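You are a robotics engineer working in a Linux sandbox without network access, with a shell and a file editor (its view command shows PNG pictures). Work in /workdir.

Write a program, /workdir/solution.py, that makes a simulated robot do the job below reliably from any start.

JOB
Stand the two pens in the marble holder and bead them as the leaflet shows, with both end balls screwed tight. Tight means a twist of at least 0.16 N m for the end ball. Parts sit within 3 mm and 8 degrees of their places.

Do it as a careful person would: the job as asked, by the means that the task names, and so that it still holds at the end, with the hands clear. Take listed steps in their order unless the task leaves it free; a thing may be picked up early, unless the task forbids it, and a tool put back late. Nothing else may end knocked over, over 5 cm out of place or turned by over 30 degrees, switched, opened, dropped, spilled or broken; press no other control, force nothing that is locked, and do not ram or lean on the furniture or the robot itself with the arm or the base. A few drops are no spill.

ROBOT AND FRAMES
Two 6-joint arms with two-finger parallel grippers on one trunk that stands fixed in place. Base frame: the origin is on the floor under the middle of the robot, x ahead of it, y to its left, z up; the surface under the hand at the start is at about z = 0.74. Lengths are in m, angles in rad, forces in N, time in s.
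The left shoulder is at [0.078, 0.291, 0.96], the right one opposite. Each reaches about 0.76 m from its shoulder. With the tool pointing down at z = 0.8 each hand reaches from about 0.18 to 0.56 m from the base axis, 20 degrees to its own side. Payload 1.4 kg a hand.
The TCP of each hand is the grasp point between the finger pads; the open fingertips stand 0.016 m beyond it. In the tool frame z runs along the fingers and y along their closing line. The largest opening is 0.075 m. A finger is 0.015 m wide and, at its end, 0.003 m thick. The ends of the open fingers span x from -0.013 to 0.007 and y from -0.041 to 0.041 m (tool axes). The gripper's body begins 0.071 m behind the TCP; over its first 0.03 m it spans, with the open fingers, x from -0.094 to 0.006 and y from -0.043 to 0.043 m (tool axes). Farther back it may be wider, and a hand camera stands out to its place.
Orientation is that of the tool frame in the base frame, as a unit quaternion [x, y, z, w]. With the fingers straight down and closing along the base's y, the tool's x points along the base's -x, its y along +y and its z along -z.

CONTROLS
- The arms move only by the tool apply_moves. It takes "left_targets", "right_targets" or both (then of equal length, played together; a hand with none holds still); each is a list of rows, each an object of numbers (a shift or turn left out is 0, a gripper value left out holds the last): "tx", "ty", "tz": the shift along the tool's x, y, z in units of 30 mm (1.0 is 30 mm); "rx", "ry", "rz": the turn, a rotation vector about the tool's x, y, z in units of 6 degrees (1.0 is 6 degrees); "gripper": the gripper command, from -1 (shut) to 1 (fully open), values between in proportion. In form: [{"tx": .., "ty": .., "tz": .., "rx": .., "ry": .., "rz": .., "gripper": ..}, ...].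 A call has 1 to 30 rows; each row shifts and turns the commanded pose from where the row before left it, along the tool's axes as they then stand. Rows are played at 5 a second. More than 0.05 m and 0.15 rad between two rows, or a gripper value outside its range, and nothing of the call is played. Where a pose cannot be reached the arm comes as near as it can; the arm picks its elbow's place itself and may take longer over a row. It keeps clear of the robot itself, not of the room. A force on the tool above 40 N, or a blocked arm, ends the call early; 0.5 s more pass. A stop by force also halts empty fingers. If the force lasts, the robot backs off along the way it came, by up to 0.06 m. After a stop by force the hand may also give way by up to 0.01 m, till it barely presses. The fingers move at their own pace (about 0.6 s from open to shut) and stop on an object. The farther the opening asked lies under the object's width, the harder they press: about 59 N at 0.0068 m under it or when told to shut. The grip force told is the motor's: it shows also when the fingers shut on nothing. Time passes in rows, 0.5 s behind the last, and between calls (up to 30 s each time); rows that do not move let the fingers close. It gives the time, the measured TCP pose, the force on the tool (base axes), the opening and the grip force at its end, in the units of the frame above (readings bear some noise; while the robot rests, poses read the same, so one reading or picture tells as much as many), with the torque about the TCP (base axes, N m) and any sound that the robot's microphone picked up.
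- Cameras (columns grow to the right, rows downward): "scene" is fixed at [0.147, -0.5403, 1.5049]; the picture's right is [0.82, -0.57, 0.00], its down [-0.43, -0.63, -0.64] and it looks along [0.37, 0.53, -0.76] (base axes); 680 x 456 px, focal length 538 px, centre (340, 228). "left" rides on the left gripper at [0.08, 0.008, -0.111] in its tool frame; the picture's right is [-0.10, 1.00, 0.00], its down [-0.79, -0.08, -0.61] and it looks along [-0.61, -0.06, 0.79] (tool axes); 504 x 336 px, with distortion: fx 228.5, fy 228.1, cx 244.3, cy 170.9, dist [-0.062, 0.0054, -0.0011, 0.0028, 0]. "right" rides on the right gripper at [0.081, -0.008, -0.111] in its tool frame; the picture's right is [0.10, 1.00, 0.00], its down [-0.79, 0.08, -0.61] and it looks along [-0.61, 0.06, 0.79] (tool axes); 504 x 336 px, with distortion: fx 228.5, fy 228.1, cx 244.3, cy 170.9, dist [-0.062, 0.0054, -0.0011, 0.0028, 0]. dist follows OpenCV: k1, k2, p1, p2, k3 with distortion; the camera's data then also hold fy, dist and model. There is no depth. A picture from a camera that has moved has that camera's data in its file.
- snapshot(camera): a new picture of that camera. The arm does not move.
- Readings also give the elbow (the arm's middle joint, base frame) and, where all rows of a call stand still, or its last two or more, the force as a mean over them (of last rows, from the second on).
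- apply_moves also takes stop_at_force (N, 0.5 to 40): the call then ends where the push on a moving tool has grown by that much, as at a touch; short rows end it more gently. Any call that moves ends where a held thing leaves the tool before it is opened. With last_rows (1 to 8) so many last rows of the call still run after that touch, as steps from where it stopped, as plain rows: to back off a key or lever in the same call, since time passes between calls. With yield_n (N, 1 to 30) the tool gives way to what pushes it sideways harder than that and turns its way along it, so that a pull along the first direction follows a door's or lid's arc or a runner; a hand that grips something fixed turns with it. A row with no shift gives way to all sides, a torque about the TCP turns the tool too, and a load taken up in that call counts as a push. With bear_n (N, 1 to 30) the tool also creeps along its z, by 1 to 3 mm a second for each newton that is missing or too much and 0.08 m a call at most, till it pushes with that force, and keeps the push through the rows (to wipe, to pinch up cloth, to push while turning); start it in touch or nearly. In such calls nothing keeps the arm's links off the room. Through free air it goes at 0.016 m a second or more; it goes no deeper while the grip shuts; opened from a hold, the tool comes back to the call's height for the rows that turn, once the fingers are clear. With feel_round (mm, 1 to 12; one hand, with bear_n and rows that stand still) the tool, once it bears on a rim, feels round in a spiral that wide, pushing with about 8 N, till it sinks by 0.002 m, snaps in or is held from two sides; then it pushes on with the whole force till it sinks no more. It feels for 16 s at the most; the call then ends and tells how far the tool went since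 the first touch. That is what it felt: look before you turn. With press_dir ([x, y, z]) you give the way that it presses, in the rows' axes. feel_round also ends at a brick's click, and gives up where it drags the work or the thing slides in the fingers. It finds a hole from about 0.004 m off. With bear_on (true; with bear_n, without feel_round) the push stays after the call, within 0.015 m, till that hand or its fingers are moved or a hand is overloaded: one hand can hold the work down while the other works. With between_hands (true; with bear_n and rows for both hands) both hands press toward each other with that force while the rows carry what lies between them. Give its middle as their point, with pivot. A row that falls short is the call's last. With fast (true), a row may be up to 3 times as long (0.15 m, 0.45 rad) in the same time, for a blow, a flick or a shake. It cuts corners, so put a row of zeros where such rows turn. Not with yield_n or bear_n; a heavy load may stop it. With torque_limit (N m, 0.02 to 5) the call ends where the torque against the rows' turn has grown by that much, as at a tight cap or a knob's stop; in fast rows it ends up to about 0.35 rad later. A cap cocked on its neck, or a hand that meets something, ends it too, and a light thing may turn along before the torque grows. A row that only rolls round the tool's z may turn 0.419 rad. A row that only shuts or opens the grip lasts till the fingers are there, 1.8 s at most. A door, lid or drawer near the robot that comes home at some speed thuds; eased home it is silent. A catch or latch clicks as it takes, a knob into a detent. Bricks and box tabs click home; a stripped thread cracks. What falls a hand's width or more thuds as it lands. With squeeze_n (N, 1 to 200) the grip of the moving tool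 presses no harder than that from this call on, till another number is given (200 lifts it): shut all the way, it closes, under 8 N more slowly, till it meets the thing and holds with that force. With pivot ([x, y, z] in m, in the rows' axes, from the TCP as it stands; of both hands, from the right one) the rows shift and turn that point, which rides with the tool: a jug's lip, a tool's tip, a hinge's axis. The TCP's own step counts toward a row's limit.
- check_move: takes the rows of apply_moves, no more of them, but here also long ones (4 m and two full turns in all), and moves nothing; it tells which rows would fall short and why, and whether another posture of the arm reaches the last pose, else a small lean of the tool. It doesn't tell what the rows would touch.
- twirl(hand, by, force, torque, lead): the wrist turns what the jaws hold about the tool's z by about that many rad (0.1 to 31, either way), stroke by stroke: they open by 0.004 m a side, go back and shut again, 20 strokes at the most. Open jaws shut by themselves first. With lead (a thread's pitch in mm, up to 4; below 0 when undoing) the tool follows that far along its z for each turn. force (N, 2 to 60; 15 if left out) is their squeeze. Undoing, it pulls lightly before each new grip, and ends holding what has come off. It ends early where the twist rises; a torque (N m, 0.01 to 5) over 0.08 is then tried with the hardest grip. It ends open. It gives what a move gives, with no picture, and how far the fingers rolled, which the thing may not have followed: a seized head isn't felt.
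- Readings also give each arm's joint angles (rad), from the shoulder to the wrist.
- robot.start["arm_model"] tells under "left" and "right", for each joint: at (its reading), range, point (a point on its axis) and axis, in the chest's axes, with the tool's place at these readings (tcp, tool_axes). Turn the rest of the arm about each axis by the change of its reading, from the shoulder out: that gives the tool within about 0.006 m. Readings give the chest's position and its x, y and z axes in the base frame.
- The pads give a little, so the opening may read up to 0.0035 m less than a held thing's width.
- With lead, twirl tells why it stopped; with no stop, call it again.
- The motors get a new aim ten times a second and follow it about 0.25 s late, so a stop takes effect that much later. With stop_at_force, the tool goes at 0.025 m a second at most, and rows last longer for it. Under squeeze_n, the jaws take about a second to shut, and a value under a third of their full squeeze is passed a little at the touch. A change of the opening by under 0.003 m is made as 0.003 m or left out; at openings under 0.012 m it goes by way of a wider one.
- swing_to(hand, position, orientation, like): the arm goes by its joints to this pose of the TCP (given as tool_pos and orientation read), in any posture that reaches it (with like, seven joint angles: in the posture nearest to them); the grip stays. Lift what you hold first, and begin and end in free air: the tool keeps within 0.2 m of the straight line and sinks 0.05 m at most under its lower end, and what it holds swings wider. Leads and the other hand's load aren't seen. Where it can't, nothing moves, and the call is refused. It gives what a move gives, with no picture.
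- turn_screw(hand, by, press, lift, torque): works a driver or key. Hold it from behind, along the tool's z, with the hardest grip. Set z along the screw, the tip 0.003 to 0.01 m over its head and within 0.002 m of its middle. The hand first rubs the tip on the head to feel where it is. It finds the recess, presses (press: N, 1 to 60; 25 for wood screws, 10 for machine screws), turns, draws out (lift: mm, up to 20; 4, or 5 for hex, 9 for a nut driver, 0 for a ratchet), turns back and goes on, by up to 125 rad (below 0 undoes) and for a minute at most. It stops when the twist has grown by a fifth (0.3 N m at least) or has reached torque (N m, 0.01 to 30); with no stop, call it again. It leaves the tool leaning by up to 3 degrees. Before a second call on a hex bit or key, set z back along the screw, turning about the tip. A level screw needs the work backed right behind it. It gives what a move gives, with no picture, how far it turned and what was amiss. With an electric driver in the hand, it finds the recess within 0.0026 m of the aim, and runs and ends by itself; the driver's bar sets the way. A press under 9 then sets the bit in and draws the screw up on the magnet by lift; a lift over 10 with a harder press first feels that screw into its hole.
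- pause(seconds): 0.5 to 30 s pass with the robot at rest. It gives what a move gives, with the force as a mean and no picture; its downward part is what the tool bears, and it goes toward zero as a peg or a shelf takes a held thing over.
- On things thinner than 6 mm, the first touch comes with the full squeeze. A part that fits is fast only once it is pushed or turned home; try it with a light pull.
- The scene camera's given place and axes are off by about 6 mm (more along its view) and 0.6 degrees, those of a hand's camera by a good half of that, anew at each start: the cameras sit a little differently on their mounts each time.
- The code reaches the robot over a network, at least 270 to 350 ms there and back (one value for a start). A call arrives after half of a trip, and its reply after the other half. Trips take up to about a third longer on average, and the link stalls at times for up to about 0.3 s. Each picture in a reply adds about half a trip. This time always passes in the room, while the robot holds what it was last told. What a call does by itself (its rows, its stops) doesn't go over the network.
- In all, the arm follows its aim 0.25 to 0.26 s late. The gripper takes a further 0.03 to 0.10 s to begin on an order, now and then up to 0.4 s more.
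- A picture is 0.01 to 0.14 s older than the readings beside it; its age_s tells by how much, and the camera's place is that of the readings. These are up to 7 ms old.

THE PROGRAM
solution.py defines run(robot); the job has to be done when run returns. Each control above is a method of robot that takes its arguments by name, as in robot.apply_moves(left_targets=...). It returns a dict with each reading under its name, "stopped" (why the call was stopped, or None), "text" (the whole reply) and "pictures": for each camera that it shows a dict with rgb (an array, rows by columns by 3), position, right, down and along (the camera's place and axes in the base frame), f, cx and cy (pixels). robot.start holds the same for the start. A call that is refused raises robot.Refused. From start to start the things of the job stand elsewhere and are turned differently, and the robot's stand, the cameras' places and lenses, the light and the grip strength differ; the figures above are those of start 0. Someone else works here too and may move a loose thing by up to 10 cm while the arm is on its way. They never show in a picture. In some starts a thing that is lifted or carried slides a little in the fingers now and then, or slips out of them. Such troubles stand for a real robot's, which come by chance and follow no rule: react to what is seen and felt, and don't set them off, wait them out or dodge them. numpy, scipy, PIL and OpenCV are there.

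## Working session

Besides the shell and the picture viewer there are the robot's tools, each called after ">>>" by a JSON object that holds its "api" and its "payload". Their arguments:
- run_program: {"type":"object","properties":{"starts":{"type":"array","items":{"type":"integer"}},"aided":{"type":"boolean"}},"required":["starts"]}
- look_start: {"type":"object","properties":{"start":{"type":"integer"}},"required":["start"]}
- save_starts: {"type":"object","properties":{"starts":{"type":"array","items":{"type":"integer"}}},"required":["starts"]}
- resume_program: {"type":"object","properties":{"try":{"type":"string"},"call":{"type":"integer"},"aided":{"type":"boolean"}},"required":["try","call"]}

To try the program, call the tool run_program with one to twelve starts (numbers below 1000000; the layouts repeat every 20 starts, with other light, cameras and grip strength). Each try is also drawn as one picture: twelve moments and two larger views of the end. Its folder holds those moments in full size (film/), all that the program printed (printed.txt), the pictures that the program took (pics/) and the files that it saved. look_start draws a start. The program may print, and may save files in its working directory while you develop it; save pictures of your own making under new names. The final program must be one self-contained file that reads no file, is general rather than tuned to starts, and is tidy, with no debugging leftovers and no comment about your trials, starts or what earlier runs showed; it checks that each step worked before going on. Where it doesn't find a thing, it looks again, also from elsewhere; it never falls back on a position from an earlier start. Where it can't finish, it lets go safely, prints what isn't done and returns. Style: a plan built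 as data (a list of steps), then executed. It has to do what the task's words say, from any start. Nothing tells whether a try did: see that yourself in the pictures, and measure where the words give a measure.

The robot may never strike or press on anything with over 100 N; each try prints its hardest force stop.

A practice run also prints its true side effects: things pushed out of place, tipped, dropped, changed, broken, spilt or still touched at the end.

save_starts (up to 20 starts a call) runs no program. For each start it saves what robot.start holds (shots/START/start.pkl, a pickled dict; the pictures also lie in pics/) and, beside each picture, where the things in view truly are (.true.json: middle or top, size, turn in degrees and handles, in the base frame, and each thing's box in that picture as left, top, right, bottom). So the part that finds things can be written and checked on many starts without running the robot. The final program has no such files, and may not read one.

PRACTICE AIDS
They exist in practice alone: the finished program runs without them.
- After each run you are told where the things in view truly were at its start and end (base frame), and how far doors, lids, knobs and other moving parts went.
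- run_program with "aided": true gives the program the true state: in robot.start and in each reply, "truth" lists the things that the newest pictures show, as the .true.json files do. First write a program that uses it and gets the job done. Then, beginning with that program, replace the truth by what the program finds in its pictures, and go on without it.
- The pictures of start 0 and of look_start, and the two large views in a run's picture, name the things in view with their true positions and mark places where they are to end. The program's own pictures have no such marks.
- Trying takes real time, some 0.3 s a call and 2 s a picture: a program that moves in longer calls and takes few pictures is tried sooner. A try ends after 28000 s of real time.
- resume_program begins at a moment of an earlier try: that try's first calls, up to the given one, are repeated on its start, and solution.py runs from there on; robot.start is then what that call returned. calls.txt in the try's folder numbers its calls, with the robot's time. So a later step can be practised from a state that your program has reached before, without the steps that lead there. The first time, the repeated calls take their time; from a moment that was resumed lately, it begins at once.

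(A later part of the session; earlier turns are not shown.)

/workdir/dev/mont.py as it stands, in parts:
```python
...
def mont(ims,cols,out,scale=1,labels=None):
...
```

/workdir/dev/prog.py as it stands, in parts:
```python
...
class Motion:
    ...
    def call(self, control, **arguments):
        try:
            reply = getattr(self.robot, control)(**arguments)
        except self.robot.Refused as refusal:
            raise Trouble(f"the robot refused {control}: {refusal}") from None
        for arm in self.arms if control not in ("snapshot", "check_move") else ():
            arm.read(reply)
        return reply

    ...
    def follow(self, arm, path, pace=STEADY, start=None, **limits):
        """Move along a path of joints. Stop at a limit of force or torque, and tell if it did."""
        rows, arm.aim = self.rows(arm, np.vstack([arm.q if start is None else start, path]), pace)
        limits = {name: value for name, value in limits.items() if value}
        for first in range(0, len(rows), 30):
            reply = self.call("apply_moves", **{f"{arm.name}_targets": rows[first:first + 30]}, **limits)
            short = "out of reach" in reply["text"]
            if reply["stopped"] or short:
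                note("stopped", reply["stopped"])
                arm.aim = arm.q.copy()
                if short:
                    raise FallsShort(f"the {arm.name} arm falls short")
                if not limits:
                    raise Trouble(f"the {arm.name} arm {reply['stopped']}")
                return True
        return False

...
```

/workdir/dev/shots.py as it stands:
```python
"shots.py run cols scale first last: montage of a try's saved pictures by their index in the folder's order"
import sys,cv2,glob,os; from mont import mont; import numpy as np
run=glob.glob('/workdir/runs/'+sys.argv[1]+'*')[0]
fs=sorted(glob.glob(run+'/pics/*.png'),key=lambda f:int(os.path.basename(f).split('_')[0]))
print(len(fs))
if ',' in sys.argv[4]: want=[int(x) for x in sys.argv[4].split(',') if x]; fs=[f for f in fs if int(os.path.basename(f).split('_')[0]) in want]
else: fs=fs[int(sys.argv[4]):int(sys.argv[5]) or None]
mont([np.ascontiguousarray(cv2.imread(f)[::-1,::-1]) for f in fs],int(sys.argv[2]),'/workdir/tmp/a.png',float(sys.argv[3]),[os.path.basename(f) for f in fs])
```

```bash
cd /workdir; cat src/p8_job.py
```

```text
# ----------------------------------------------------------------------------------------------
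# The job
# ----------------------------------------------------------------------------------------------

ATTEMPTS = 8
AWKWARD = 2.0  # from this cost of a grasp on, it may pay to move the thing first
LEFT, RIGHT = 1, -1


class Job(Hands):
    """The steps of the plan. Each can be begun anew after trouble, and goes on from where it had got to."""

    def __init__(self, robot):
        super().__init__(robot)
        self.holder_home = None

    def find_hidden(self):
        """Check the beads that few pictures showed. Search, behind the holder first, for the missing ones."""
        for bead in self.scene.needed_beads():
            if len(bead.mark.sightings) < 4 and not self.examine(bead):
                self.scene.beads.remove(bead)
        for name, kind in KINDS.items():
            while name not in SPARES and sum(bead.name == name for bead in self.scene.beads) < kind.wanted:
                self.last_seen = self.scene.holder.middle + [0.06, 0, 0]
                self.search_bead(name)

    def bring_holder_in_reach(self):
        """Leave the holder alone unless the job cannot be done with it there. Shift it on if it falls short."""
        bearable = HOPELESS
        for limits in HOLDER_SHIFTS:
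            pose = self.scene.holder_pose()
            now, home = self.planner.hardship(pose), pose if self.holder_home is None else self.holder_home
            note("hardship", now)
            if now < bearable:
                return
            self.put_back()
            shift = self.planner.holder_shift(home, *limits)
            note("shift", shift and (shift.pose - pose, shift.cost))
            if shift and shift.cost < 0.7 * now:
                self.holder_home, bearable = home, shift.cost + 1.5
                self.shift_holder(shift)
                self.check_holder()

    def clear_the_way(self):
        """Move the parts that the hands could no longer get at once the pens stand."""
        needed = self.scene.needed_beads()
        bearable = [max(self.planner.picking_cost(bead) + 0.3, 0.7) for bead in needed]
        with self.scene.holder_at(self.scene.holder_pose(), finished=True):
            barred = [bead for bead, cost in zip(needed, bearable) if self.planner.picking_cost(bead) > cost]
            threading = [self.planner.threading_pitches(self.scene.pens["gold"], bead.name) for bead in barred]
        for barred_bead, costs in zip(barred, threading):
            bead = self.locate_bead(barred_bead.name, barred_bead.middle)
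            transfer = self.planner.transfer(bead, costs)
            note("barred", bead.name, bool(transfer))
            if transfer:
                self.move_bead(bead, transfer)

    def hole_on(self, side):
        """The hole that is on the robot's left or right, or the one that is still free."""
        taken = [pen.hole for pen in self.scene.pens.values() if pen.hole]
        return -taken[0] if taken else side * (1 if self.scene.holder.axes[1, 0] > 0 else -1)

    def fetch_pen(self, name, hole):
        """Pick up a pen so that it can be stood in a hole, laying it down elsewhere first if need be."""
        for _ in range(3):
            pen = self.locate_pen(name)
            grasp = self.planner.pen_grasp(pen, hole)
            transfer = None if grasp and grasp.cost < AWKWARD else self.planner.pen_transfer(pen, hole)
            note("fetch", grasp and grasp.cost, transfer and (transfer.cost, transfer.place))
            if not grasp and not transfer:
                raise NoRoom(f"the {name} pen is out of reach")
            if cheapest([grasp, transfer]) is grasp:
                return self.pick_pen(pen, grasp)
            self.pick_pen(pen, transfer.pick)
            self.put_down(transfer.put.axes, transfer.place)
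        raise Trouble(f"the {name} pen will not lie where it can be taken")

    def stand(self, name, side):
        camera = self.arms[0]
        if name not in self.scene.pens or not self.scene.pens[name].hole:
            if not self.held:
                self.fetch_pen(name, self.hole_on(side))
            camera = self.insert_pen(self.hole_on(side))
        if not self.confirm(self.scene.pens[name], camera):
            del self.scene.pens[name]
            raise Trouble(f"the {name} pen does not stand in the holder")

    def move_bead(self, bead, transfer):
        self.pick_bead(bead, transfer.pick)
        self.put_down(transfer.put.axes, transfer.place)

    def fetch_bead(self, name, pen):
        """Pick up a bead so that it can be threaded, setting it down elsewhere first if need be."""
        threading = self.planner.threading_pitches(pen, name)
        for _ in range(4):
            bead = self.locate_bead(name, self.scene.holder.middle)
            grasp = self.planner.bead_grasp(bead, bead.middle, threading) if bead.axis[2] > 0.99 else None
            transfer = None if grasp and grasp.cost < AWKWARD else self.planner.transfer(bead, threading)
            note("fetch", grasp and grasp.cost, transfer and transfer.cost)
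            if not grasp and not transfer:
                raise NoRoom(f"the {name} is out of reach")
            if cheapest([grasp, transfer]) is grasp:
                return self.pick_bead(bead, grasp)
            self.move_bead(bead, transfer)
        raise Trouble(f"the {name} will not stand upright")

    def thread(self, pen_name, name, place):
        """Put a bead or end ball on a pen, on top of as many others as its place says."""
        pen, camera = self.scene.pens[pen_name], self.arms[0]
        if len(pen.beads) == place:
            if not self.held:
                self.fetch_bead(name, pen)
            camera = self.slip_on(pen)
        if not self.confirm(pen, camera):
            pen.beads.pop()
            raise Trouble(f"the {name} is not on the {pen_name} pen")

    def tighten(self, pen_name):
        pen = self.scene.pens[pen_name]
        self.check_holder()
        plan = self.planner.screwing(pen)
        if not plan:
            raise NoRoom(f"the hands cannot both get at the {pen_name} pen")
        self.screw_down(pen, plan)

    def inspect(self):
        self.check_holder()
        for pen in self.scene.pens.values():
            if not self.confirm(pen, self.arms[0]):
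                raise Trouble(f"the {pen.name} pen does not look as it should")

    def free_hands(self):
        """Draw both hands out of close quarters, the upper one first, and see if they still hold a part."""
        self.motion.call("pause", seconds=0.5)
        if self.held and not self.still_held():
            self.release()
        for arm in sorted(self.arms, key=lambda arm: -arm.pose()[0][2]):
            self.withdraw(arm)

    def put_back(self):
        if self.held:
            self.put_down(*self.origin)

    def recover(self):
        """Get ready for another attempt. A part stays in the hand only if the holder was the trouble."""
        self.free_hands()
        self.park_both()
        if self.scene.table:
            if not self.check_holder():
                self.put_back()
            self.bring_holder_in_reach()

    def attempt(self, step):
        """Carry out a step, with further attempts after trouble. Tells whether it is done.

        Pictures that show too little for a fit count as trouble, too.
        """
        self.planner.begin_anew()
        for number in range(ATTEMPTS):
            self.tidy_up()
            note("STEP", step.action.__name__, *step.arguments)
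            try:
                if number:
                    self.recover()
                step.action(self, *step.arguments)
                return True
            except (Trouble, ValueError, IndexError) as trouble:
                note(None if isinstance(trouble, Trouble) else "ERROR", __import__("traceback").format_exc())
                print(f"Trouble: {trouble}.")
                self.planner.learn_from(trouble)
        return False

    def stand_clear(self):
        """Put back whatever is held and take both hands away, as far as that can safely be done."""
        for action in (self.free_hands, self.put_back, self.park_both):
            try:
                action()
            except Trouble as trouble:
                print(f"Trouble: {trouble}.")


class Step(NamedTuple):
    """A line of the plan. If a vital one cannot be done, the job ends there."""
    text: str
    action: Callable
    arguments: tuple = ()
    vital: bool = True


BEADS = {"gold": ("pink round", "white disc", "green melon", "white disc", "pink round"),
         "purple": ("teal round", "yellow hexagon", "brown barrel", "orange hexagon")}
PLAN = [
    Step("find the parts", Job.survey),
    Step("find the holder", Job.check_holder),
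    Step("find the parts that lie hidden", Job.find_hidden, vital=False),
    Step("have the holder within reach", Job.bring_holder_in_reach),
    Step("move parts that the pens would bar", Job.clear_the_way, vital=False),
    Step("stand the gold pen in the holder", Job.stand, ("gold", LEFT)),
    Step("stand the purple pen in the holder", Job.stand, ("purple", RIGHT)),
    *(Step(f"thread bead {place + 1} of the {pen} pen ({bead})", Job.thread, (pen, bead, place))
      for pen, beads in BEADS.items() for place, bead in enumerate(beads)),
    Step("set an end ball on the gold pen", Job.thread, ("gold", "end ball", len(BEADS["gold"]))),
    Step("screw the gold pen's end ball tight", Job.tighten, ("gold",), vital=False),
    Step("set an end ball on the purple pen", Job.thread, ("purple", "end ball", len(BEADS["purple"]))),
    Step("screw the purple pen's end ball tight", Job.tighten, ("purple",)),
    Step("see that both pens look as in the leaflet", Job.inspect),
]


def run(robot):
    job, undone = Job(robot), list(PLAN)
    try:
        for step in PLAN:
            if job.attempt(step):
                undone.remove(step)
            elif step.vital:
                break
            else:
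                job.stand_clear()
    finally:
        job.stand_clear()
        if undone:
            print("Not done: " + "; ".join(step.text for step in undone) + ".")
        else:
            print("Both pens stand beaded in the holder, with their end balls tight.")
```

```bash
cd /workdir/dev; ls ../runs/068_start792/pics/*.png | xargs -n1 basename | awk -F_ '$1>=465 && $1<=530' | tr '\n' ' '; cat mont.py | head -20
```

```text
475_right.png 476_left.png 478_right.png 479_left.png 486_right.png 487_left.png 489_right.png 490_left.png 492_right.png 493_left.png 502_right.png 503_left.png 509_right.png 510_left.png 513_right.png 518_left.png 521_left.png 523_left.png 529_right.png import sys,cv2,numpy as np,glob,os
def mont(ims,cols,out,scale=1,labels=None):
    ims=[cv2.resize(i,None,fx=scale,fy=scale,interpolation=cv2.INTER_CUBIC) if scale!=1 else i.copy() for i in ims]
    H=max(i.shape[0] for i in ims);W=max(i.shape[1] for i in ims)
    rows=(len(ims)+cols-1)//cols
    M=np.zeros((rows*H,cols*W,3),np.uint8)
    for k,i in enumerate(ims):
        if labels: cv2.putText(i,str(labels[k]),(3,13),0,0.45,(0,255,0),1)
        M[k//cols*H:k//cols*H+i.shape[0],k%cols*W:k%cols*W+i.shape[1]]=i
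    cv2.imwrite(out,M)
if __name__=='__main__':
    fs=sys.argv[4:]
    mont([cv2.imread(f) for f in fs],int(sys.argv[2]),sys.argv[1],float(sys.argv[3]),[os.path.basename(f) for f in fs])
```

```bash
cd /workdir; cat src/p7_hands.py
```

```text
# ----------------------------------------------------------------------------------------------
# Handling
# ----------------------------------------------------------------------------------------------

GENTLE, FULL = 25, 200
TEST_SHIFT, TEST_PULL, OVER_BALL = 0.005, 0.02, 0.028
TIGHT = 0.18

# Where to aim, one try after the other, beside the place that the pictures give: with a bead ahead and
# to the side, with a pen to the side.
BEAD_NUDGES = 0.0015 * np.array([(0, 0), (0, 0), (1, 0), (-1, 0), (0, 1), (0, -1), (0, 0), (1.5, 0), (-1.5, 0)])
PEN_NUDGES = (0, 0, 0.005, -0.005)


class Hands(Observer):
    """The skills: picking up, putting down, standing a pen, threading and screwing."""

    def __init__(self, robot):
        super().__init__(robot)
        self.held = self.grasp = self.origin = None

    def hold(self, thing, grasp):
        """Note what a hand holds now, as balls in its tool frame."""
        self.held, self.grasp = thing, grasp
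        if isinstance(thing, Pen):
            along = np.linspace(PEN_TIP + 0.004, ROD_END, 14)[:, None] - PEN_GRIP
            grasp.arm.load = np.c_[grasp.spot + along * thing.axis @ grasp.axes, [0.006] * len(along)]
        else:
            grasp.arm.load = np.r_[grasp.spot, thing.kind.foot][None]

    def held_pose(self):
        """Where the gripped spot is now, and the axis of the held thing."""
        tcp, axes = self.grasp.arm.pose()
        return tcp + axes @ self.grasp.spot, axes @ self.grasp.axes.T @ self.held.axis

    def release(self):
        self.last_seen = self.held_pose()[0]
        self.motion.grip(self.grasp.arm, self.grasp.opening)
        self.held, self.grasp.arm.load = None, np.zeros((0, 4))

    def still_held(self):
        width = self.grasp.arm.width
        if isinstance(self.held, Pen):
            return 0.0012 < width < 2 * BARREL_RADIUS + 0.002
        return self.held.kind.width - 0.006 < width < max(self.held.kind.width, self.held.kind.height) + 0.002

    def check_grip(self):
        """Raise if the thing is not between the fingers, or has slipped out."""
        if not self.still_held():
            name, arm = self.held.name, self.grasp.arm
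            note("width", arm.width * 1e3)
            self.release()
            raise Trouble(f"the {arm.name} hand does not hold the {name}")

    def lift(self, arm, height):
        point = arm.pose()[0]
        self.motion.slide(arm, point + min(0.015, height) * way_up(point), touch=25)
        self.motion.slide(arm, point + height * way_up(point), pace=STEADY)

    def withdraw(self, arm):
        """Free a hand from close quarters: back along its fingers if they lie flat and are empty, else up."""
        loaded = len(arm.load) > 0
        if not loaded and arm.squeeze > 5:
            self.motion.grip(arm, min(arm.width + 0.014, FULLY_OPEN))
        if arm.clearance(arm.q, arm.width, self.obstacles()) < 0.015:
            point, axes = arm.pose()
            way = -axes[:, 2] if axes[2, 2] > -0.55 and not loaded else way_up(point)
            steps = point + np.arange(0.01, 0.065, 0.01)[:, None] * way
            reachable = np.cumprod(arm.joints_for(steps, axes)[1] > 0.02).sum()
            if reachable:
                self.motion.slide(arm, steps[reachable - 1], touch=20)

    def descend(self, arm, point, axes, touch, pace=SLOW, within=np.inf):
        """Go down to a pose, or till something is touched. Gives how far above it the tool ends.

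        The joints' friction holds it back and can feign a touch, so within a height it goes on as long
        as it gains ground.
        """
        short = (arm.pose()[0] - point)[2]
        while True:
            self.motion.slide(arm, point, axes, pace, touch)
            before, short = short, (arm.pose()[0] - point)[2]
            if not 0.002 < short < min(before - 0.001, within):
                return short

    def reach_for(self, grasp, point, sighted):
        """Bring the open hand round a spot of a lying thing. sighted(view) gives the spot anew, or None."""
        arm, motion, up = grasp.arm, self.motion, way_up(point)
        self.park(motion.other(arm))
        motion.grip(arm, grasp.opening)
        self.go(arm, arm.joints_for(grasp.tool_at(point) + HOVER * up, grasp.axes)[0])
        for height in (HOVER, NEAR):
            motion.slide(arm, grasp.tool_at(point) + height * up, grasp.axes, touch=20)
            found = sighted(self.snap(arm))
            point = point if found is None else found
        motion.settle(arm, grasp.tool_at(point) + NEAR * up, 0.001)
        if self.descend(arm, grasp.tool_at(point), grasp.axes, 12) > 0.003:
            raise Trouble("the fingers met something on the way down")
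        motion.settle(arm, grasp.tool_at(point), 0.0008)
        tcp, axes = arm.pose()
        self.origin = axes, point
        return replace(grasp, axes=axes, spot=(point - tcp) @ axes * [1, 0, 1])

    def pick_bead(self, bead, grasp):
        def sighted(view):
            if self.scene.sight(view, bead, 0.005):
                self.calibration.adjust()
                ray = view.axes @ bead.mark.sightings[-1][1]
                return view.eye + ray * dot(ray, bead.middle - view.eye)
            if self.scene.outline_in_sight(view, bead, 0.9):
                raise Trouble(f"the {bead.name} is no longer where it was")
            return None

        grasp = self.reach_for(grasp, bead.middle, sighted)
        for squeeze in (GENTLE, FULL):
            self.motion.grip(grasp.arm, 0, squeeze)
        self.scene.beads.remove(bead)
        self.hold(bead, grasp)
        self.check_grip()
        self.lift(grasp.arm, HOVER)
        self.check_grip()
        note("picked", bead.name, grasp.arm.name, grasp.spot * 1e3, grasp.arm.width * 1e3)

    def pick_pen(self, pen, grasp):
        views = []

        def sighted(view):
            views.append(view)
            fit = self.scene.fit_pen(pen, views, 0.001)
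            note("pen fit", fit)
            if fit < 0.2 and view.shows(pen.middle, self.scene.screens()):
                raise Trouble(f"the {pen.name} pen is no longer where it was")
            return pen.at(PEN_GRIP)

        grasp = self.reach_for(grasp, pen.at(PEN_GRIP), sighted)
        self.motion.grip(grasp.arm, 0, FULL)
        del self.scene.pens[pen.name]
        self.hold(pen, grasp)
        self.lift(grasp.arm, HOVER)
        self.check_grip()
        note("picked", pen.name, grasp.arm.name, grasp.spot * 1e3, grasp.arm.width * 1e3)

    def put_down(self, axes, place):
        """Set the held thing down, with the gripped spot at about this place."""
        arm, thing = self.grasp.arm, self.held
        point = place - axes @ self.grasp.spot
        self.park(self.motion.other(arm))
        self.go(arm, arm.joints_for(point + HOVER * way_up(place), axes)[0], STEADY)
        self.check_grip()
        self.motion.slide(arm, point + 0.008 * way_up(place), axes)
        self.descend(arm, point - 0.002 * UP, axes, 7, CREEP)
        middle, axis = self.held_pose()
        self.release()
        self.lift(arm, HOVER)
        if isinstance(thing, Pen):
            self.scene.pens[thing.name] = Pen(thing.name, middle - PEN_GRIP * axis, axis)
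        else:
            self.scene.add_bead(thing.name, middle).handled = True

    def shift_holder(self, shift):
        """Grip the holder across its width and draw it over the table to a new pose."""
        scene, arm = self.scene, shift.grasp.arm

        def sighted(view):
            pose = scene.track_holder(view)
            return None if pose is None else np.r_[pose[:2], scene.holder.middle[2]]

        grasp = self.reach_for(shift.grasp, scene.holder.middle, sighted)
        self.motion.grip(arm, 0, FULL)
        if abs(arm.width - 2 * HOLDER_HALF[1]) > 0.005:
            raise Trouble(f"the {arm.name} hand missed the holder")
        axes = turn((shift.pose - scene.holder_pose())[2] * UP) @ grasp.axes
        scene.set_holder(shift.pose)
        point = scene.holder.middle - axes @ grasp.spot + 0.002 * UP
        self.motion.slide(arm, point, axes, CREEP)
        self.motion.settle(arm, point, 0.004)
        self.motion.grip(arm, FULLY_OPEN)
        self.lift(arm, HOVER)

    def bearings(self, cameras, offset):
        """What each camera tells of where the tool has to be: a level direction, and how far along that.

        offset(view) tells how far across the view the target lies from the held thing, or gives None.
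        """
        tcp, views = self.grasp.arm.pose()[0], [self.snap(camera) for camera in cameras]
        seen = [(sideways(view, self.held_pose()[0]), offset(view)) for view in views]
        return [(side, shift + dot(side, tcp)) for side, shift in seen if shift is not None]

    def line_up(self, axes, point, cameras, offset, tolerance, earlier=()):
        """Where the tool has to be to have the held thing over its target, from a guess and earlier bearings."""
        arm = self.grasp.arm
        for _ in range(3):
            self.motion.slide(arm, point, axes)
            self.motion.settle(arm, point, 0.0012)
            seen = self.bearings(cameras, offset)
            if not seen:
                raise Trouble("the target is not where it was")
            sides, reaches = map(np.array, zip(*seen, *earlier))
            point = point + np.linalg.solve(sides.T @ sides + 0.02 * np.eye(3), sides.T @ (reaches - sides @ point))
            note("line up", (point - arm.pose()[0]) * 1e3)
            if norm((point - arm.pose()[0])[:2]) < tolerance:
                break
        return point

    def post(self, arm, posts):
        """Bring a watching hand to the first of these postures to which it has a way. Tells if there was one."""
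        for post in posts:
            path = self.route(arm, post)
            if path is not None:
                with suppress(FallsShort):
                    self.motion.follow(arm, path, FAST)
                self.open_wide(arm)
                return True
        note("NO POST")
        return False

    def take_positions(self, target, axes, posts):
        """Bring the held thing high over its target and post the other hand. Gives the cameras to use."""
        arm, other = self.grasp.arm, self.motion.other(self.grasp.arm)
        self.park(other)
        self.go(arm, arm.joints_for(target - axes @ self.grasp.spot, axes)[0], STEADY)
        self.check_grip()
        return [arm, other] if self.post(other, posts) else [arm]

    def watch_pen(self, side, attitudes, costs, rating):
        """The best of these attitudes for the pen over a hole, and postures for the other hand to watch it."""
        place, target = self.scene.hole(side) + rises(PEN_HANG + GAP, 0.03)[:, 0]
        return self.planner.watched(self.grasp, attitudes, costs, place, target, rating)

    def bring_pen_over(self, side):
        """Hold the pen upright over a hole, however it has turned in the fingers, with the other hand watching."""
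        arm, other = self.grasp.arm, self.motion.other(self.grasp.arm)
        for tolerance in (0.05, 0.08, 0.11):
            attitudes = upright_attitudes(self.grasp.axes, self.held.axis)
            load, arm.load = arm.load, arm.load[:0]
            costs = self.planner.insertion_costs(arm, side, attitudes, self.grasp.spot)
            arm.load = load
            axes, posts = self.watch_pen(side, attitudes, costs, pen_rating)
            if other not in self.take_positions(self.scene.hole(side) + (PEN_HANG + 0.03) * UP, axes, posts):
                raise NoRoom(f"the {other.name} hand cannot watch the {self.held.name} pen")
            axis, fit = fit_held_pen(self.snap(other), self.held.name, *self.held_pose(), arm.pose()[1][:, 1])
            note("held pen", axis, fit)
            if fit < 0.2:
                raise Trouble(f"the {self.held.name} pen cannot be made out in the hand")
            self.hold(replace(self.held, axis=axis), replace(self.grasp, axes=arm.pose()[1]))
            if axis[2] > np.cos(tolerance):
                return axes
        raise Trouble(f"the {self.held.name} pen keeps turning in the fingers")

    def hole_offset(self, view, side):
        """How far across a view a hole lies from the held pen's tip, or None."""
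        spot, axis = self.held_pose()
        shift, fit = fit_lean(view, Pen(self.held.name, spot - PEN_GRIP * axis, axis), PEN_TIP, [], 0.014, 0.09)
        pose = self.scene.track_holder(view)
        note("pen", view.arm.name, shift * 1e3, fit)
        if pose is None or fit < 0.2:
            return None
        hole = np.r_[pose[:2], 0] + side * HOLE_OFFSET * level(pose[2])
        return dot(hole - spot + PEN_HANG * axis, sideways(view, spot)) - shift

    def aim_pen(self, side):
        """The tool's pose that has the pen's tip just over a hole, as the other hand sees it from two sides."""
        axes, other = self.bring_pen_over(side), self.motion.other(self.grasp.arm)
        hole, offset, first = self.scene.hole(side), partial(self.hole_offset, side=side), other.q
        posts = self.watch_pen(side, axes[None], [0], partial(crossing_rating, other.camera(first)[0] - hole))[1]
        across = self.bearings([other], offset) if self.post(other, posts) else []
        self.post(other, [first])
        guess = hole + GAP * UP + PEN_HANG * self.held.axis - axes @ self.grasp.spot
        note("across", *[(s.round(2), round(1e3 * (r - dot(s, guess)), 1)) for s, r in across], unit(np.cross(UP, hole - other.camera(first)[0])))
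        return self.line_up(axes, guess, [other], offset, 0.003, across), axes

    def insert_pen(self, side):
        """Stand the held pen in a hole. Gives an arm whose camera has it in sight."""
        scene, arm = self.scene, self.grasp.arm
        for nudge in PEN_NUDGES:
            point, axes = self.aim_pen(side)
            point, pen = point + nudge * axes[:, 1], self.held
            self.motion.settle(arm, point, 0.001)
            home = point - (GAP + HOLE_DEPTH) * pen.axis
            for push in (10, 15):
                short = self.descend(arm, home, axes, push, within=HOLE_DEPTH - 0.004)
                note("inserted", short * 1e3, arm.force)
                if short < 0.015:
                    break
            if short < 0.015 or not self.still_held():
                break
            self.lift(arm, point[2] + 0.02 - arm.pose()[0][2])
        else:
            raise Trouble(f"the {pen.name} pen does not go into its hole")
        self.release()
        scene.pens[pen.name] = Pen(pen.name, pen.middle, pen.axis, side)
        scene.set_holder(scene.holder_pose())
        self.motion.slide(arm, arm.pose()[0] - 0.035 * axes[:, 2])
        return self.motion.other(arm)

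    def rod_lean(self, view, pen, along=ROD_END):
        """How far across a view a point of a pen's rod lies from where it should, and the fit."""
        screens = self.scene.screens(pen) + [Box(self.held_pose()[0], (0, 0, 0), radius=0.8 * self.held.kind.foot)]
        shift, fit = fit_lean(view, pen, along, screens, 0.009)
        note("rod", view.arm.name, shift * 1e3, fit, pen_tints(view, pen, screens))
        return shift, 0 if (pen_tints(view, pen, screens) < 0.4).all() else fit

    def centred_bead(self, view):
        """Where the holding hand's own camera has the bead. The fingers centre it, so all looks so far count."""
        arm, (spot, axis) = view.arm, self.held_pose()
        side = sideways(view, spot) * np.sign(dot(sideways(view, spot), arm.pose()[1][:, 1]))
        found = fit_bead(view, self.held.name, spot, axis, 0.004)
        if found is not None:
            arm.off_centre.append(dot(found - spot, side))
        return spot + np.median(arm.off_centre) * side

    def rod_offset(self, view, pen, along=ROD_END):
        """How far across a view a point of a pen's rod lies from the held bead, or None."""
        arm, pose = self.grasp.arm, self.held_pose()
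        if view.arm is arm:
            middle = self.centred_bead(view)
        else:
            shift, fit = fit_hand(view, arm, self.held.kind, *pose)
            view.eye = view.eye - shift
            middle = fit_gripped_bead(view, arm, self.held.kind, *pose) if fit > 0.3 else None
            note("hand", shift * 1e3, fit, None if middle is None else (middle - pose[0]) * 1e3)
        shift, fit = self.rod_lean(view, pen, along)
        if middle is None or fit < 0.2:
            return None
        return dot(pen.at(along) - middle, sideways(view, middle)) + shift

    def bring_bead_over(self, pen):
        """Hold the bead over a pen's rod. If that is not plainly where it was, look for the holder first."""
        grasp, name = self.grasp, self.held.name
        attitudes = upright_attitudes(grasp.axes, self.held.axis)
        for looked in (False, True):
            costs = self.planner.threading_costs(grasp.arm, pen, name, attitudes, grasp.spot)
            above = pen.at(ROD_END) + (KINDS[name].foot + GAP) * UP
            axes, posts = self.planner.watched(grasp, attitudes, costs, above, above - 0.025 * UP, bead_rating)
            watch = self.take_positions(above + 0.02 * UP, axes, posts)
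            leans = (self.rod_lean(self.snap(camera), pen) for camera in watch)
            if looked or all(abs(shift) < 0.0055 and fit > 0.3 for shift, fit in leans):
                return axes, above, watch
            note("DOUBT")
            self.check_holder()

    def slip_on(self, pen):
        """Lower the held bead or end ball onto a pen's rod. Gives an arm whose camera has it in sight."""
        name, grasp, arm = self.held.name, self.grasp, self.grasp.arm
        axes, above, watch = self.bring_bead_over(pen)
        has_caught = self.ball_has_caught if name == "end ball" else self.bead_has_caught
        point, ways = above - axes @ grasp.spot, np.array([np.cross(axes[:, 1], UP), axes[:, 1] * [1, 1, 0]])
        for number, nudge in enumerate(BEAD_NUDGES):
            point = self.line_up(axes, point, watch, partial(self.rod_offset, pen=pen), 0.0015)
            aim, touch = point + nudge @ ways, 7 + 0.4 * number
            self.motion.settle(arm, aim - 0.005 * UP)
            note("before", (arm.pose()[0] - point) * 1e3, np.cross(axes[:, 1], UP))
            depth = pen.lowering(name) + 0.003 * (name == "end ball")
            for push in (touch, touch + 5):
                short = self.descend(arm, aim - (GAP + depth) * UP, axes, push, within=depth - 0.004)
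                note("lowered" if push == touch else "again", short * 1e3, arm.force, (arm.pose()[0] - point) * 1e3)
                if short < depth - 0.004:
                    break
            if not self.still_held() or has_caught(pen, watch):
                break
        else:
            raise Trouble(f"the {name} does not go onto the rod")
        self.release()
        pen.beads.append(name)
        self.lift(arm, max(above[2] + 0.02 - arm.pose()[0][2], 0.03))
        return watch[-1]

    def bead_has_caught(self, pen, cameras):
        """Whether the rod runs through the lowered bead, and leans along when that is moved a little aside."""
        arm, spot = self.grasp.arm, self.held_pose()[0]
        tcp, axes = arm.pose()
        along = spot[2] - STANDING
        if along - self.held.kind.foot > ROD_END - 0.007:
            return False

        def misses(camera, limit):
            offset = self.rod_offset(self.snap(camera), pen, along)
            note("through", camera.name, np.float64(offset) * 1e3)
            return [] if offset is None else [abs(offset) > limit]

        verdicts = [miss for camera, limit in zip(cameras, (0.003, 0.005)) for miss in misses(camera, limit)]
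        if not any(verdicts):
            aside = np.copysign(TEST_SHIFT, dot(pen.middle - spot, axes[:, 1])) * axes[:, 1]
            self.motion.settle(arm, tcp + aside, 0.001)
            verdicts += misses(arm, 0.002)
            self.motion.settle(arm, tcp, 0.001)
        return bool(verdicts) and not any(verdicts)

    def ball_has_caught(self, pen, cameras):
        """Pull lightly at the held end ball. If it has caught on the thread, the pen comes up with it."""
        arm = self.grasp.arm
        low, axes = arm.pose()
        self.motion.slide(arm, low + TEST_PULL * UP)
        raised = replace(pen, middle=pen.middle + (arm.pose()[0] - low)[2] * UP)
        screens = self.scene.screens(pen) + [Box(self.held_pose()[0], (0, 0, 0), radius=0.008)]
        lead = 0
        for view in map(self.snap, cameras):
            lead += np.nansum(pen_tints(view, raised, screens) - pen_tints(view, pen, screens))
            note("pull", view.arm.name, pen_tints(view, raised, screens), pen_tints(view, pen, screens))
        if lead > 0:
            self.descend(arm, low, axes, 7)
        return lead > 0

    def sight_ball(self, ball, arm):
        """Tie the calibration to an end ball on its pen, as this arm's camera sees it now."""
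        view = self.snap(arm)
        found = fit_bead(view, ball.name, ball.middle, UP, 0.006)
        if found is not None:
            ball.mark.sightings.append((view, view.ray_to(found), 0.2))
            self.calibration.adjust()
        return found is not None

    def hover(self, plan, middle, heading):
        axes = attitude(heading, plan.pitch)
        with suppress(FallsShort):
            self.go(plan.turner, plan.turner.joints_for(middle - axes @ BALL_SPOT + OVER_BALL * UP, axes)[0])

    def survey_ball(self, pen, plan, place):
        """Look at a pen's end ball from along the stroke, ending above the stroke's beginning."""
        ball, seen = Bead("end ball", self.scene.new_mark(place)), 0
        for heading in plan.headings[[-1, len(plan.headings) // 2, 0]]:
            self.hover(plan, ball.middle, heading)
            seen += self.sight_ball(ball, plan.turner)
        if seen < 2:
            raise Trouble(f"the {pen.name} pen's end ball is not where it was")
        note("ball at", ball.middle * 1e3, (ball.middle - place) * 1e3)
        return ball

    def hold_barrel(self, pen, plan, ball):
        grasp, arm, motion = plan.hold, plan.hold.arm, self.motion
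        along = barrel_grip(np.arccos(-grasp.axes[2, 2]))
        leaning = replace(pen, axis=unit(ball.middle - self.scene.hole(pen.hole)))
        leaning.middle = ball.middle - pen.seats()[-1] * leaning.axis
        point = grasp.tool_at(leaning.at(along))
        motion.grip(arm, grasp.opening)
        self.go(arm, arm.joints_for(point - 0.045 * grasp.axes[:, 2], grasp.axes)[0])
        motion.slide(arm, point - 0.02 * grasp.axes[:, 2], grasp.axes)
        view = self.snap(arm)
        shift, fit = fit_lean(view, leaning, along, [self.scene.holder], 0.006)
        note("barrel", shift * 1e3, fit)
        if fit < 0.2:
            raise Trouble(f"the {pen.name} pen is not where it was")
        point = point + shift * sideways(view, pen.middle)
        motion.slide(arm, point, grasp.axes, touch=12)
        motion.settle(arm, point)
        motion.grip(arm, 0, FULL)
        note("holding", arm.width * 1e3, arm.force)
        if abs(arm.width - 2 * BARREL_RADIUS) > 0.0025:
            raise Trouble(f"the {arm.name} hand missed the {pen.name} pen's barrel")

    @staticmethod
    def arc(plan, middle, heading):
        """Joints, and their slack, that swing the turning hand round the ball's axis to a heading."""
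        arm, centre = plan.turner, plan.headings.mean()
        now = centre + heading_of(arm.pose()[1][:, 1] @ turn((centre + np.pi / 2) * UP))
        axes = attitude(np.linspace(now, heading, int(abs(heading - now) / 0.08) + 2), plan.pitch)
        return arm.joints_for(middle - axes @ BALL_SPOT, axes)

    def stroke(self, plan, middle, end, pace, twist=None):
        """Swing the turning hand to one end of the stroke. Tells if a twist stopped it."""
        path = self.arc(plan, middle, plan.headings[end])[0]
        return self.motion.follow(plan.turner, path[1:], pace, start=path[0], torque_limit=twist)

    def trim_stroke(self, plan, middle):
        """Shorten the stroke till the arm can make it beside the other one, with a little to spare."""
        arm, axes = plan.turner, attitude(plan.headings, plan.pitch)
        room = arm.self_clearance(arm.joints_for(middle - axes @ BALL_SPOT, axes)[0], BALL_OPENING, plan.hold.arm)
        while np.ptp(plan.headings) > SHORTEST_STROKE + 0.1 and min(room[0], room[-1]) < 0.004:
            end = 0 if room[0] < room[-1] else -1
            plan.headings, room = np.delete(plan.headings, end), np.delete(room, end)
        note("room", room * 1e3)
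        self.hover(plan, middle, plan.headings.mean())
        for end, spare in ((0, 0.06), (-1, -0.06)):
            while not all(slack.min() > 0.01 and self.motion.can_follow(arm, path) for path, slack in (
                    self.arc(plan, middle + rise * UP, plan.headings[end] + spare) for rise in (-0.004, OVER_BALL))):
                plan.headings = np.delete(plan.headings, end)
                note("trimmed", end, len(plan.headings))
                if len(plan.headings) < 5:
                    raise Trouble(f"the {arm.name} hand has no room to turn")

    def screw_down(self, pen, plan):
        """Hold a pen's barrel and turn its end ball, stroke by stroke, till it is tight."""
        arm, motion = plan.turner, self.motion
        self.park(plan.hold.arm)
        ball = self.survey_ball(pen, plan, pen.at(pen.seats()[-1]))
        self.park(arm)
        self.hold_barrel(pen, plan, ball)
        motion.grip(arm, BALL_OPENING)
        self.trim_stroke(plan, ball.middle)
        top = self.survey_ball(pen, plan, ball.middle).middle
        axes = attitude(plan.headings[0], plan.pitch)
        if self.descend(arm, top - axes @ BALL_SPOT, axes, 12) > 0.005:
            raise Trouble("the fingers met something on the way down")
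        stops, seat, enough = 0, pen.seats()[-1], max(pen.turns, THREAD_TURNS) + 2
        while stops < 3:
            middle = top - (seat - pen.seats()[-1]) * UP
            motion.slide(arm, middle - axes @ BALL_SPOT, axes)
            motion.settle(arm, middle - arm.pose()[1] @ BALL_SPOT, 0.0008)
            motion.grip(arm, 0, FULL)
            if abs(arm.width - KINDS["end ball"].width + 0.001) > 0.003:
                raise Trouble(f"the {arm.name} hand missed the {pen.name} pen's end ball")
            begun = arm.pose()[1]
            stopped = self.stroke(plan, middle, -1, STEADY, TIGHT)
            turned = norm(turn_vector(arm.pose()[1] @ begun.T))
            stops = stops + 1 if stopped and turned < 0.5 else 0
            pen.turns += turned / (2 * np.pi)
            note("stroke", pen.turns, int(stopped), arm.width * 1e3, arm.squeeze, arm.force, arm.torque[2], plan.hold.arm.width * 1e3)
            motion.grip(arm, BALL_OPENING)
            if pen.turns > enough:
                raise Trouble(f"the {pen.name} pen's end ball does not get tight")
            self.stroke(plan, middle, 0, FAST)
        if pen.turns < THREAD_TURNS - 1:
            raise Trouble(f"the {pen.name} pen's end ball sticks before it is home")
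        self.lift(arm, 0.03)
        self.withdraw(plan.hold.arm)
        with suppress(Trouble):
            self.park_both()
```

```bash
cd /workdir/dev; ls ../runs/068_start792/pics/*.png | xargs -n1 basename | awk -F_ '$1>=518 && $1<=580' | tr '\n' ' '; python3 shots.py 068_start792 3 0.85 $(ls ../runs/068_start792/pics/*.png | xargs -n1 basename | awk -F_ '$1>=518 && $1<=572 {printf "%d,", $1}')
```

```text
518_left.png 521_left.png 523_left.png 529_right.png 531_right.png 542_right.png 543_left.png 545_right.png 546_left.png 548_right.png 549_left.png 554_right.png 555_left.png 557_right.png 563_left.png 567_right.png 569_right.png 572_left.png 575_right.png 578_left.png 388
```

View /workdir/tmp/a.png

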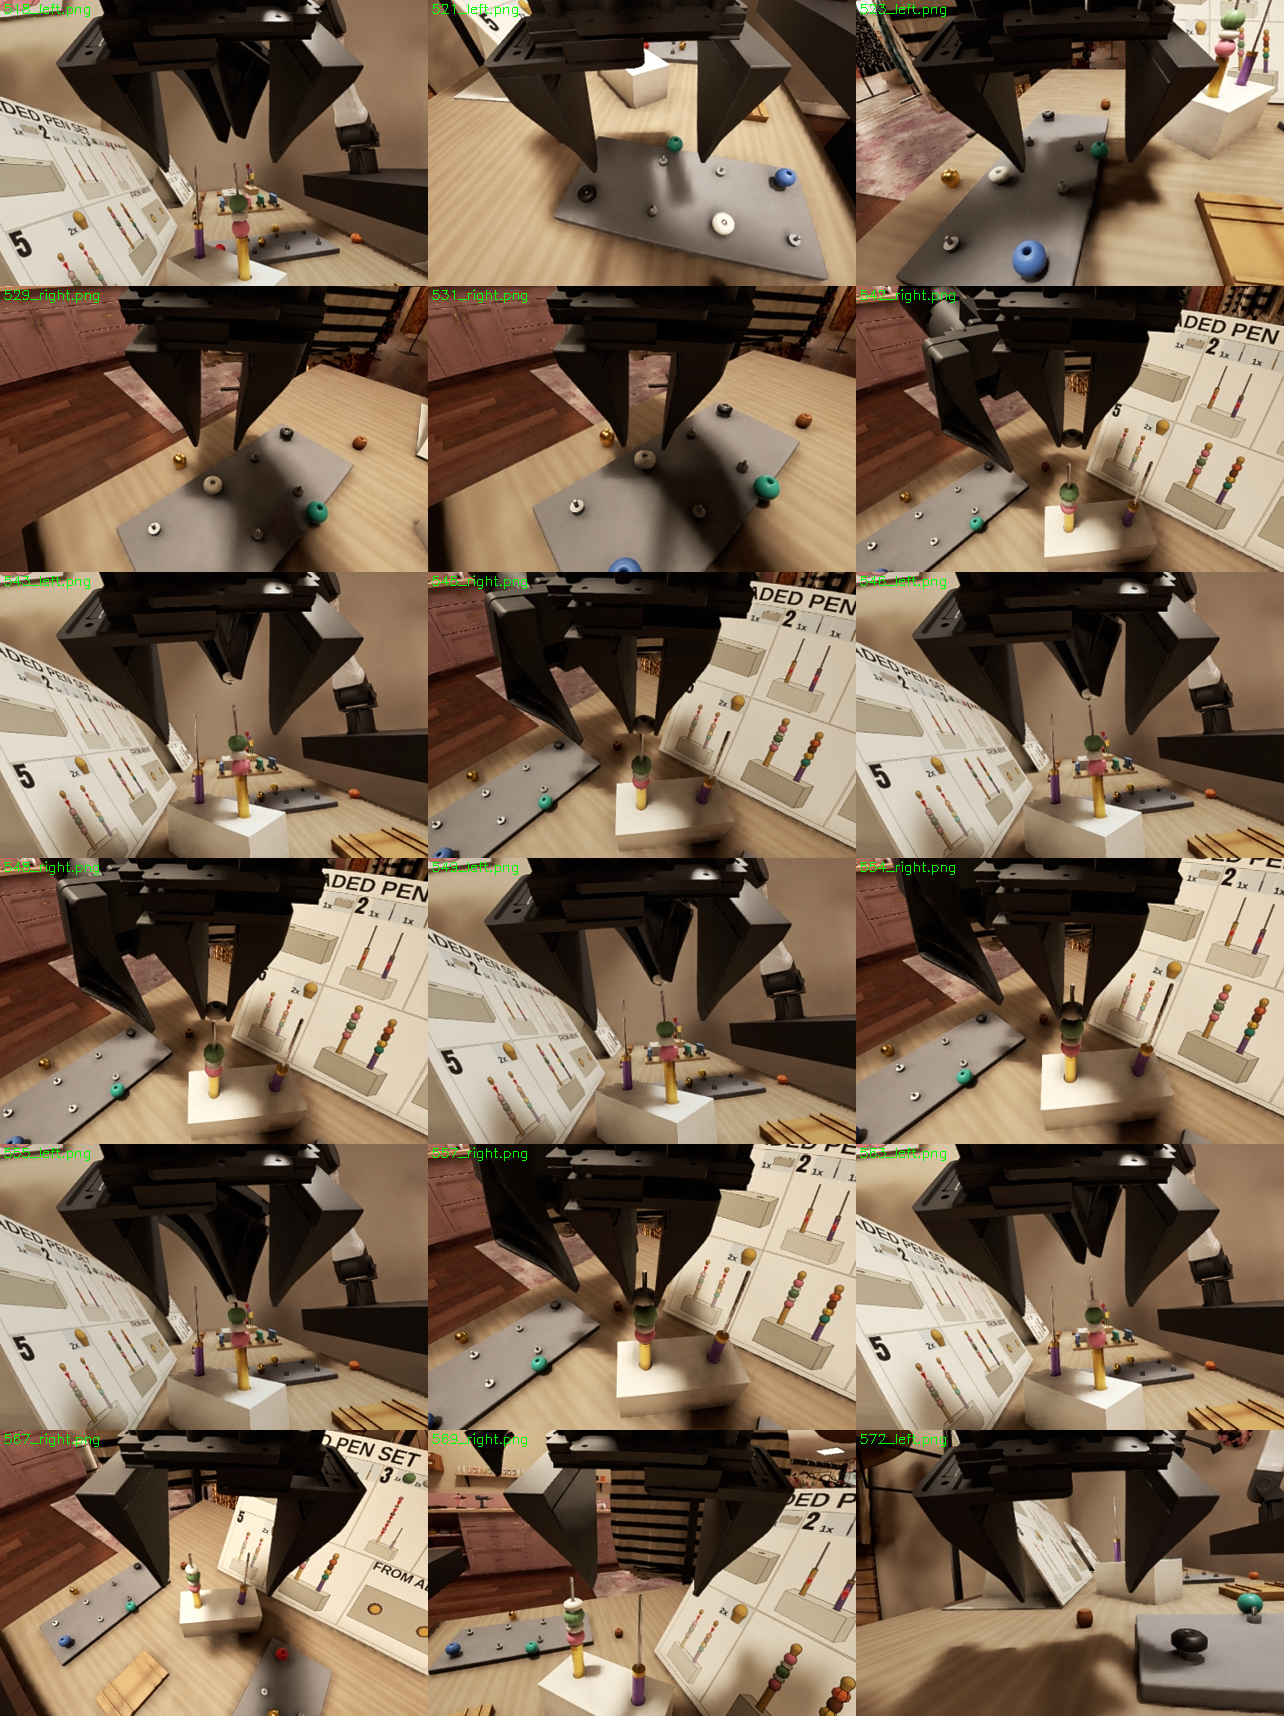

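```bash
cd /workdir/dev; ls ../runs/068_start792/pics/*.png | xargs -n1 basename | awk -F_ '$1>=190 && $1<=380' | tr '\n' ' '; echo;  awk '$2>290 && $2<520' ../runs/068_start792/calls.txt | sed 's/apply_moves/m/; s/snapshot/S/' | tr '\n' ';'
```

```text
190_right.png 191_left.png 202_right.png 203_left.png 205_right.png 206_left.png 215_right.png 216_left.png 218_right.png 219_left.png 227_right.png 228_left.png 230_right.png 231_left.png 238_right.png 239_left.png 243_right.png 244_left.png 246_right.png 247_left.png 254_right.png 255_left.png 257_right.png 258_left.png 264_right.png 265_left.png 268_right.png 269_left.png 271_right.png 272_left.png 274_right.png 275_left.png 288_right.png 289_left.png 292_right.png 293_left.png 304_right.png 305_left.png 314_right.png 315_left.png 318_right.png 325_left.png 330_right.png 332_right.png 334_right.png 336_right.png 340_right.png 344_left.png 346_left.png 351_right.png 353_right.png 365_right.png 366_left.png 369_right.png 370_left.png 372_right.png 373_left.png 
129 290.1 s m;130 294.2 s m;131 294.5 s S;132 298.2 s m;133 298.6 s S;134 301.0 s m;135 306.6 s m;136 307.8 s m;137 308.2 s S;138 311.0 s m;139 311.5 s S;140 313.6 s m;141 314.7 s m;142 315.8 s m;143 317.0 s m;144 318.1 s m;145 319.7 s m;146 320.8 s m;147 322.5 s m;148 324.0 s m;149 328.5 s m;150 333.0 s m;151 334.6 s m;152 335.0 s S;153 335.6 s S;154 337.6 s m;155 338.7 s m;156 339.1 s S;157 339.8 s S;158 341.3 s m;159 341.7 s S;160 342.3 s S;161 343.7 s m;162 344.9 s m;163 346.0 s m;164 347.1 s m;165 348.1 s m;166 349.7 s m;167 351.3 s m;168 352.6 s m;169 353.7 s m;170 354.1 s S;171 354.6 s S;172 356.0 s m;173 356.4 s S;174 357.1 s S;175 358.4 s m;176 359.6 s m;177 360.7 s m;178 361.9 s m;179 363.5 s m;180 364.9 s m;181 366.5 s m;182 367.7 s m;183 368.1 s S;184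 368.6 s S;185 370.0 s m;186 370.4 s S;187 371.0 s S;188 372.4 s m;189 373.6 s m;190 374.8 s m;191 376.2 s m;192 377.8 s m;193 379.3 s m;194 379.7 s S;195 380.3 s S;196 381.6 s m;197 382.0 s S;198 382.6 s S;199 384.0 s m;200 385.1 s m;201 386.1 s m;202 387.2 s m;203 388.3 s m;204 390.6 s m;205 391.0 s S;206 391.7 s S;207 393.8 s m;208 394.9 s m;209 395.3 s S;210 396.0 s S;211 397.4 s m;212 397.8 s S;213 398.4 s S;214 399.7 s m;215 400.9 s m;216 402.1 s m;217 403.5 s m;218 405.1 s m;219 406.4 s m;220 406.8 s S;221 407.4 s S;222 408.8 s m;223 409.2 s S;224 409.8 s S;225 411.2 s m;226 412.3 s m;227 413.9 s m;228 416.0 s m;229 416.4 s S;230 417.1 s S;231 419.2 s m;232 420.4 s m;233 420.7 s S;234 421.3 s S;235 422.6 s m;236 423.2 s S;237 423.7 s S;238 425.0 s m;239 425.4 s S;240 426.0 s S;241 427.3 s m;242 428.5 s m;243 429.5 s m;244 430.6 s m;245 431.8 s m;246 432.9 s m;247 434.5 s m;248 436.0 s m;249 437.1 s m;250 438.2 s m;251 439.4 s m;252 439.8 s S;253 440.4 s S;254 441.7 s m;255 442.8 s m;256 443.2 s S;257 443.8 s S;258 445.2 s m;259 446.3 s m;260 447.4 s m;261 448.6 s m;262 449.7 s m;263 450.8 s m;264 452.4 s m;265 454.0 s m;266 455.1 s m;267 456.2 s m;268 456.6 s S;269 457.3 s S;270 458.6 s m;271 459.7 s m;272 460.9 s m;273 462.0 s m;274 463.1 s m;275 464.2 s m;276 466.4 s m;277 466.9 s S;278 467.4 s S;279 468.8 s m;280 470.0 s m;281 470.4 s S;282 471.7 s m;283 472.8 s m;284 473.9 s m;285 475.3 s m;286 476.9 s m;287 478.4 s m;288 478.8 s S;289 483.4 s m;290 484.9 s m;291 486.4 s m;292 486.8 s S;293 489.4 s m;294 489.9 s S;295 493.3 s m;296 493.6 s S;297 499.2 s m;298 499.7 s S;299 501.4 s pause;300 506.9 s m;301 510.0 s m;302 510.4 s S;303 515.0 s m;304 518.0 s m;305 518.5 s S;
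```

```bash
cd /workdir/dev; python3 - <<'E'
import cv2,glob,os,numpy as np
from mont import mont
want=[171,172,173,174,175,176,177,178,179,180,181,182,183,184,185,186,187,188,189,190,191,202,203,205,206,215,216,218,219,227,228,230,231,238,239,243,244,246,247,254,255,257,258,264,265,268,269,271,272,274,275,288,289,292,293,304,305,314,315,318,325]
fs=[f for f in sorted(glob.glob('../runs/068_start792/pics/*.png')) if int(os.path.basename(f).split('_')[0]) in want]
ims=[np.ascontiguousarray(cv2.imread(f)[::-1,::-1][90:290,170:350]) for f in fs]
print(len(ims))
mont(ims,8,'/workdir/tmp/a.png',1.1,[os.path.basename(f)[:-4] for f in fs])
E
```

```text
46
```

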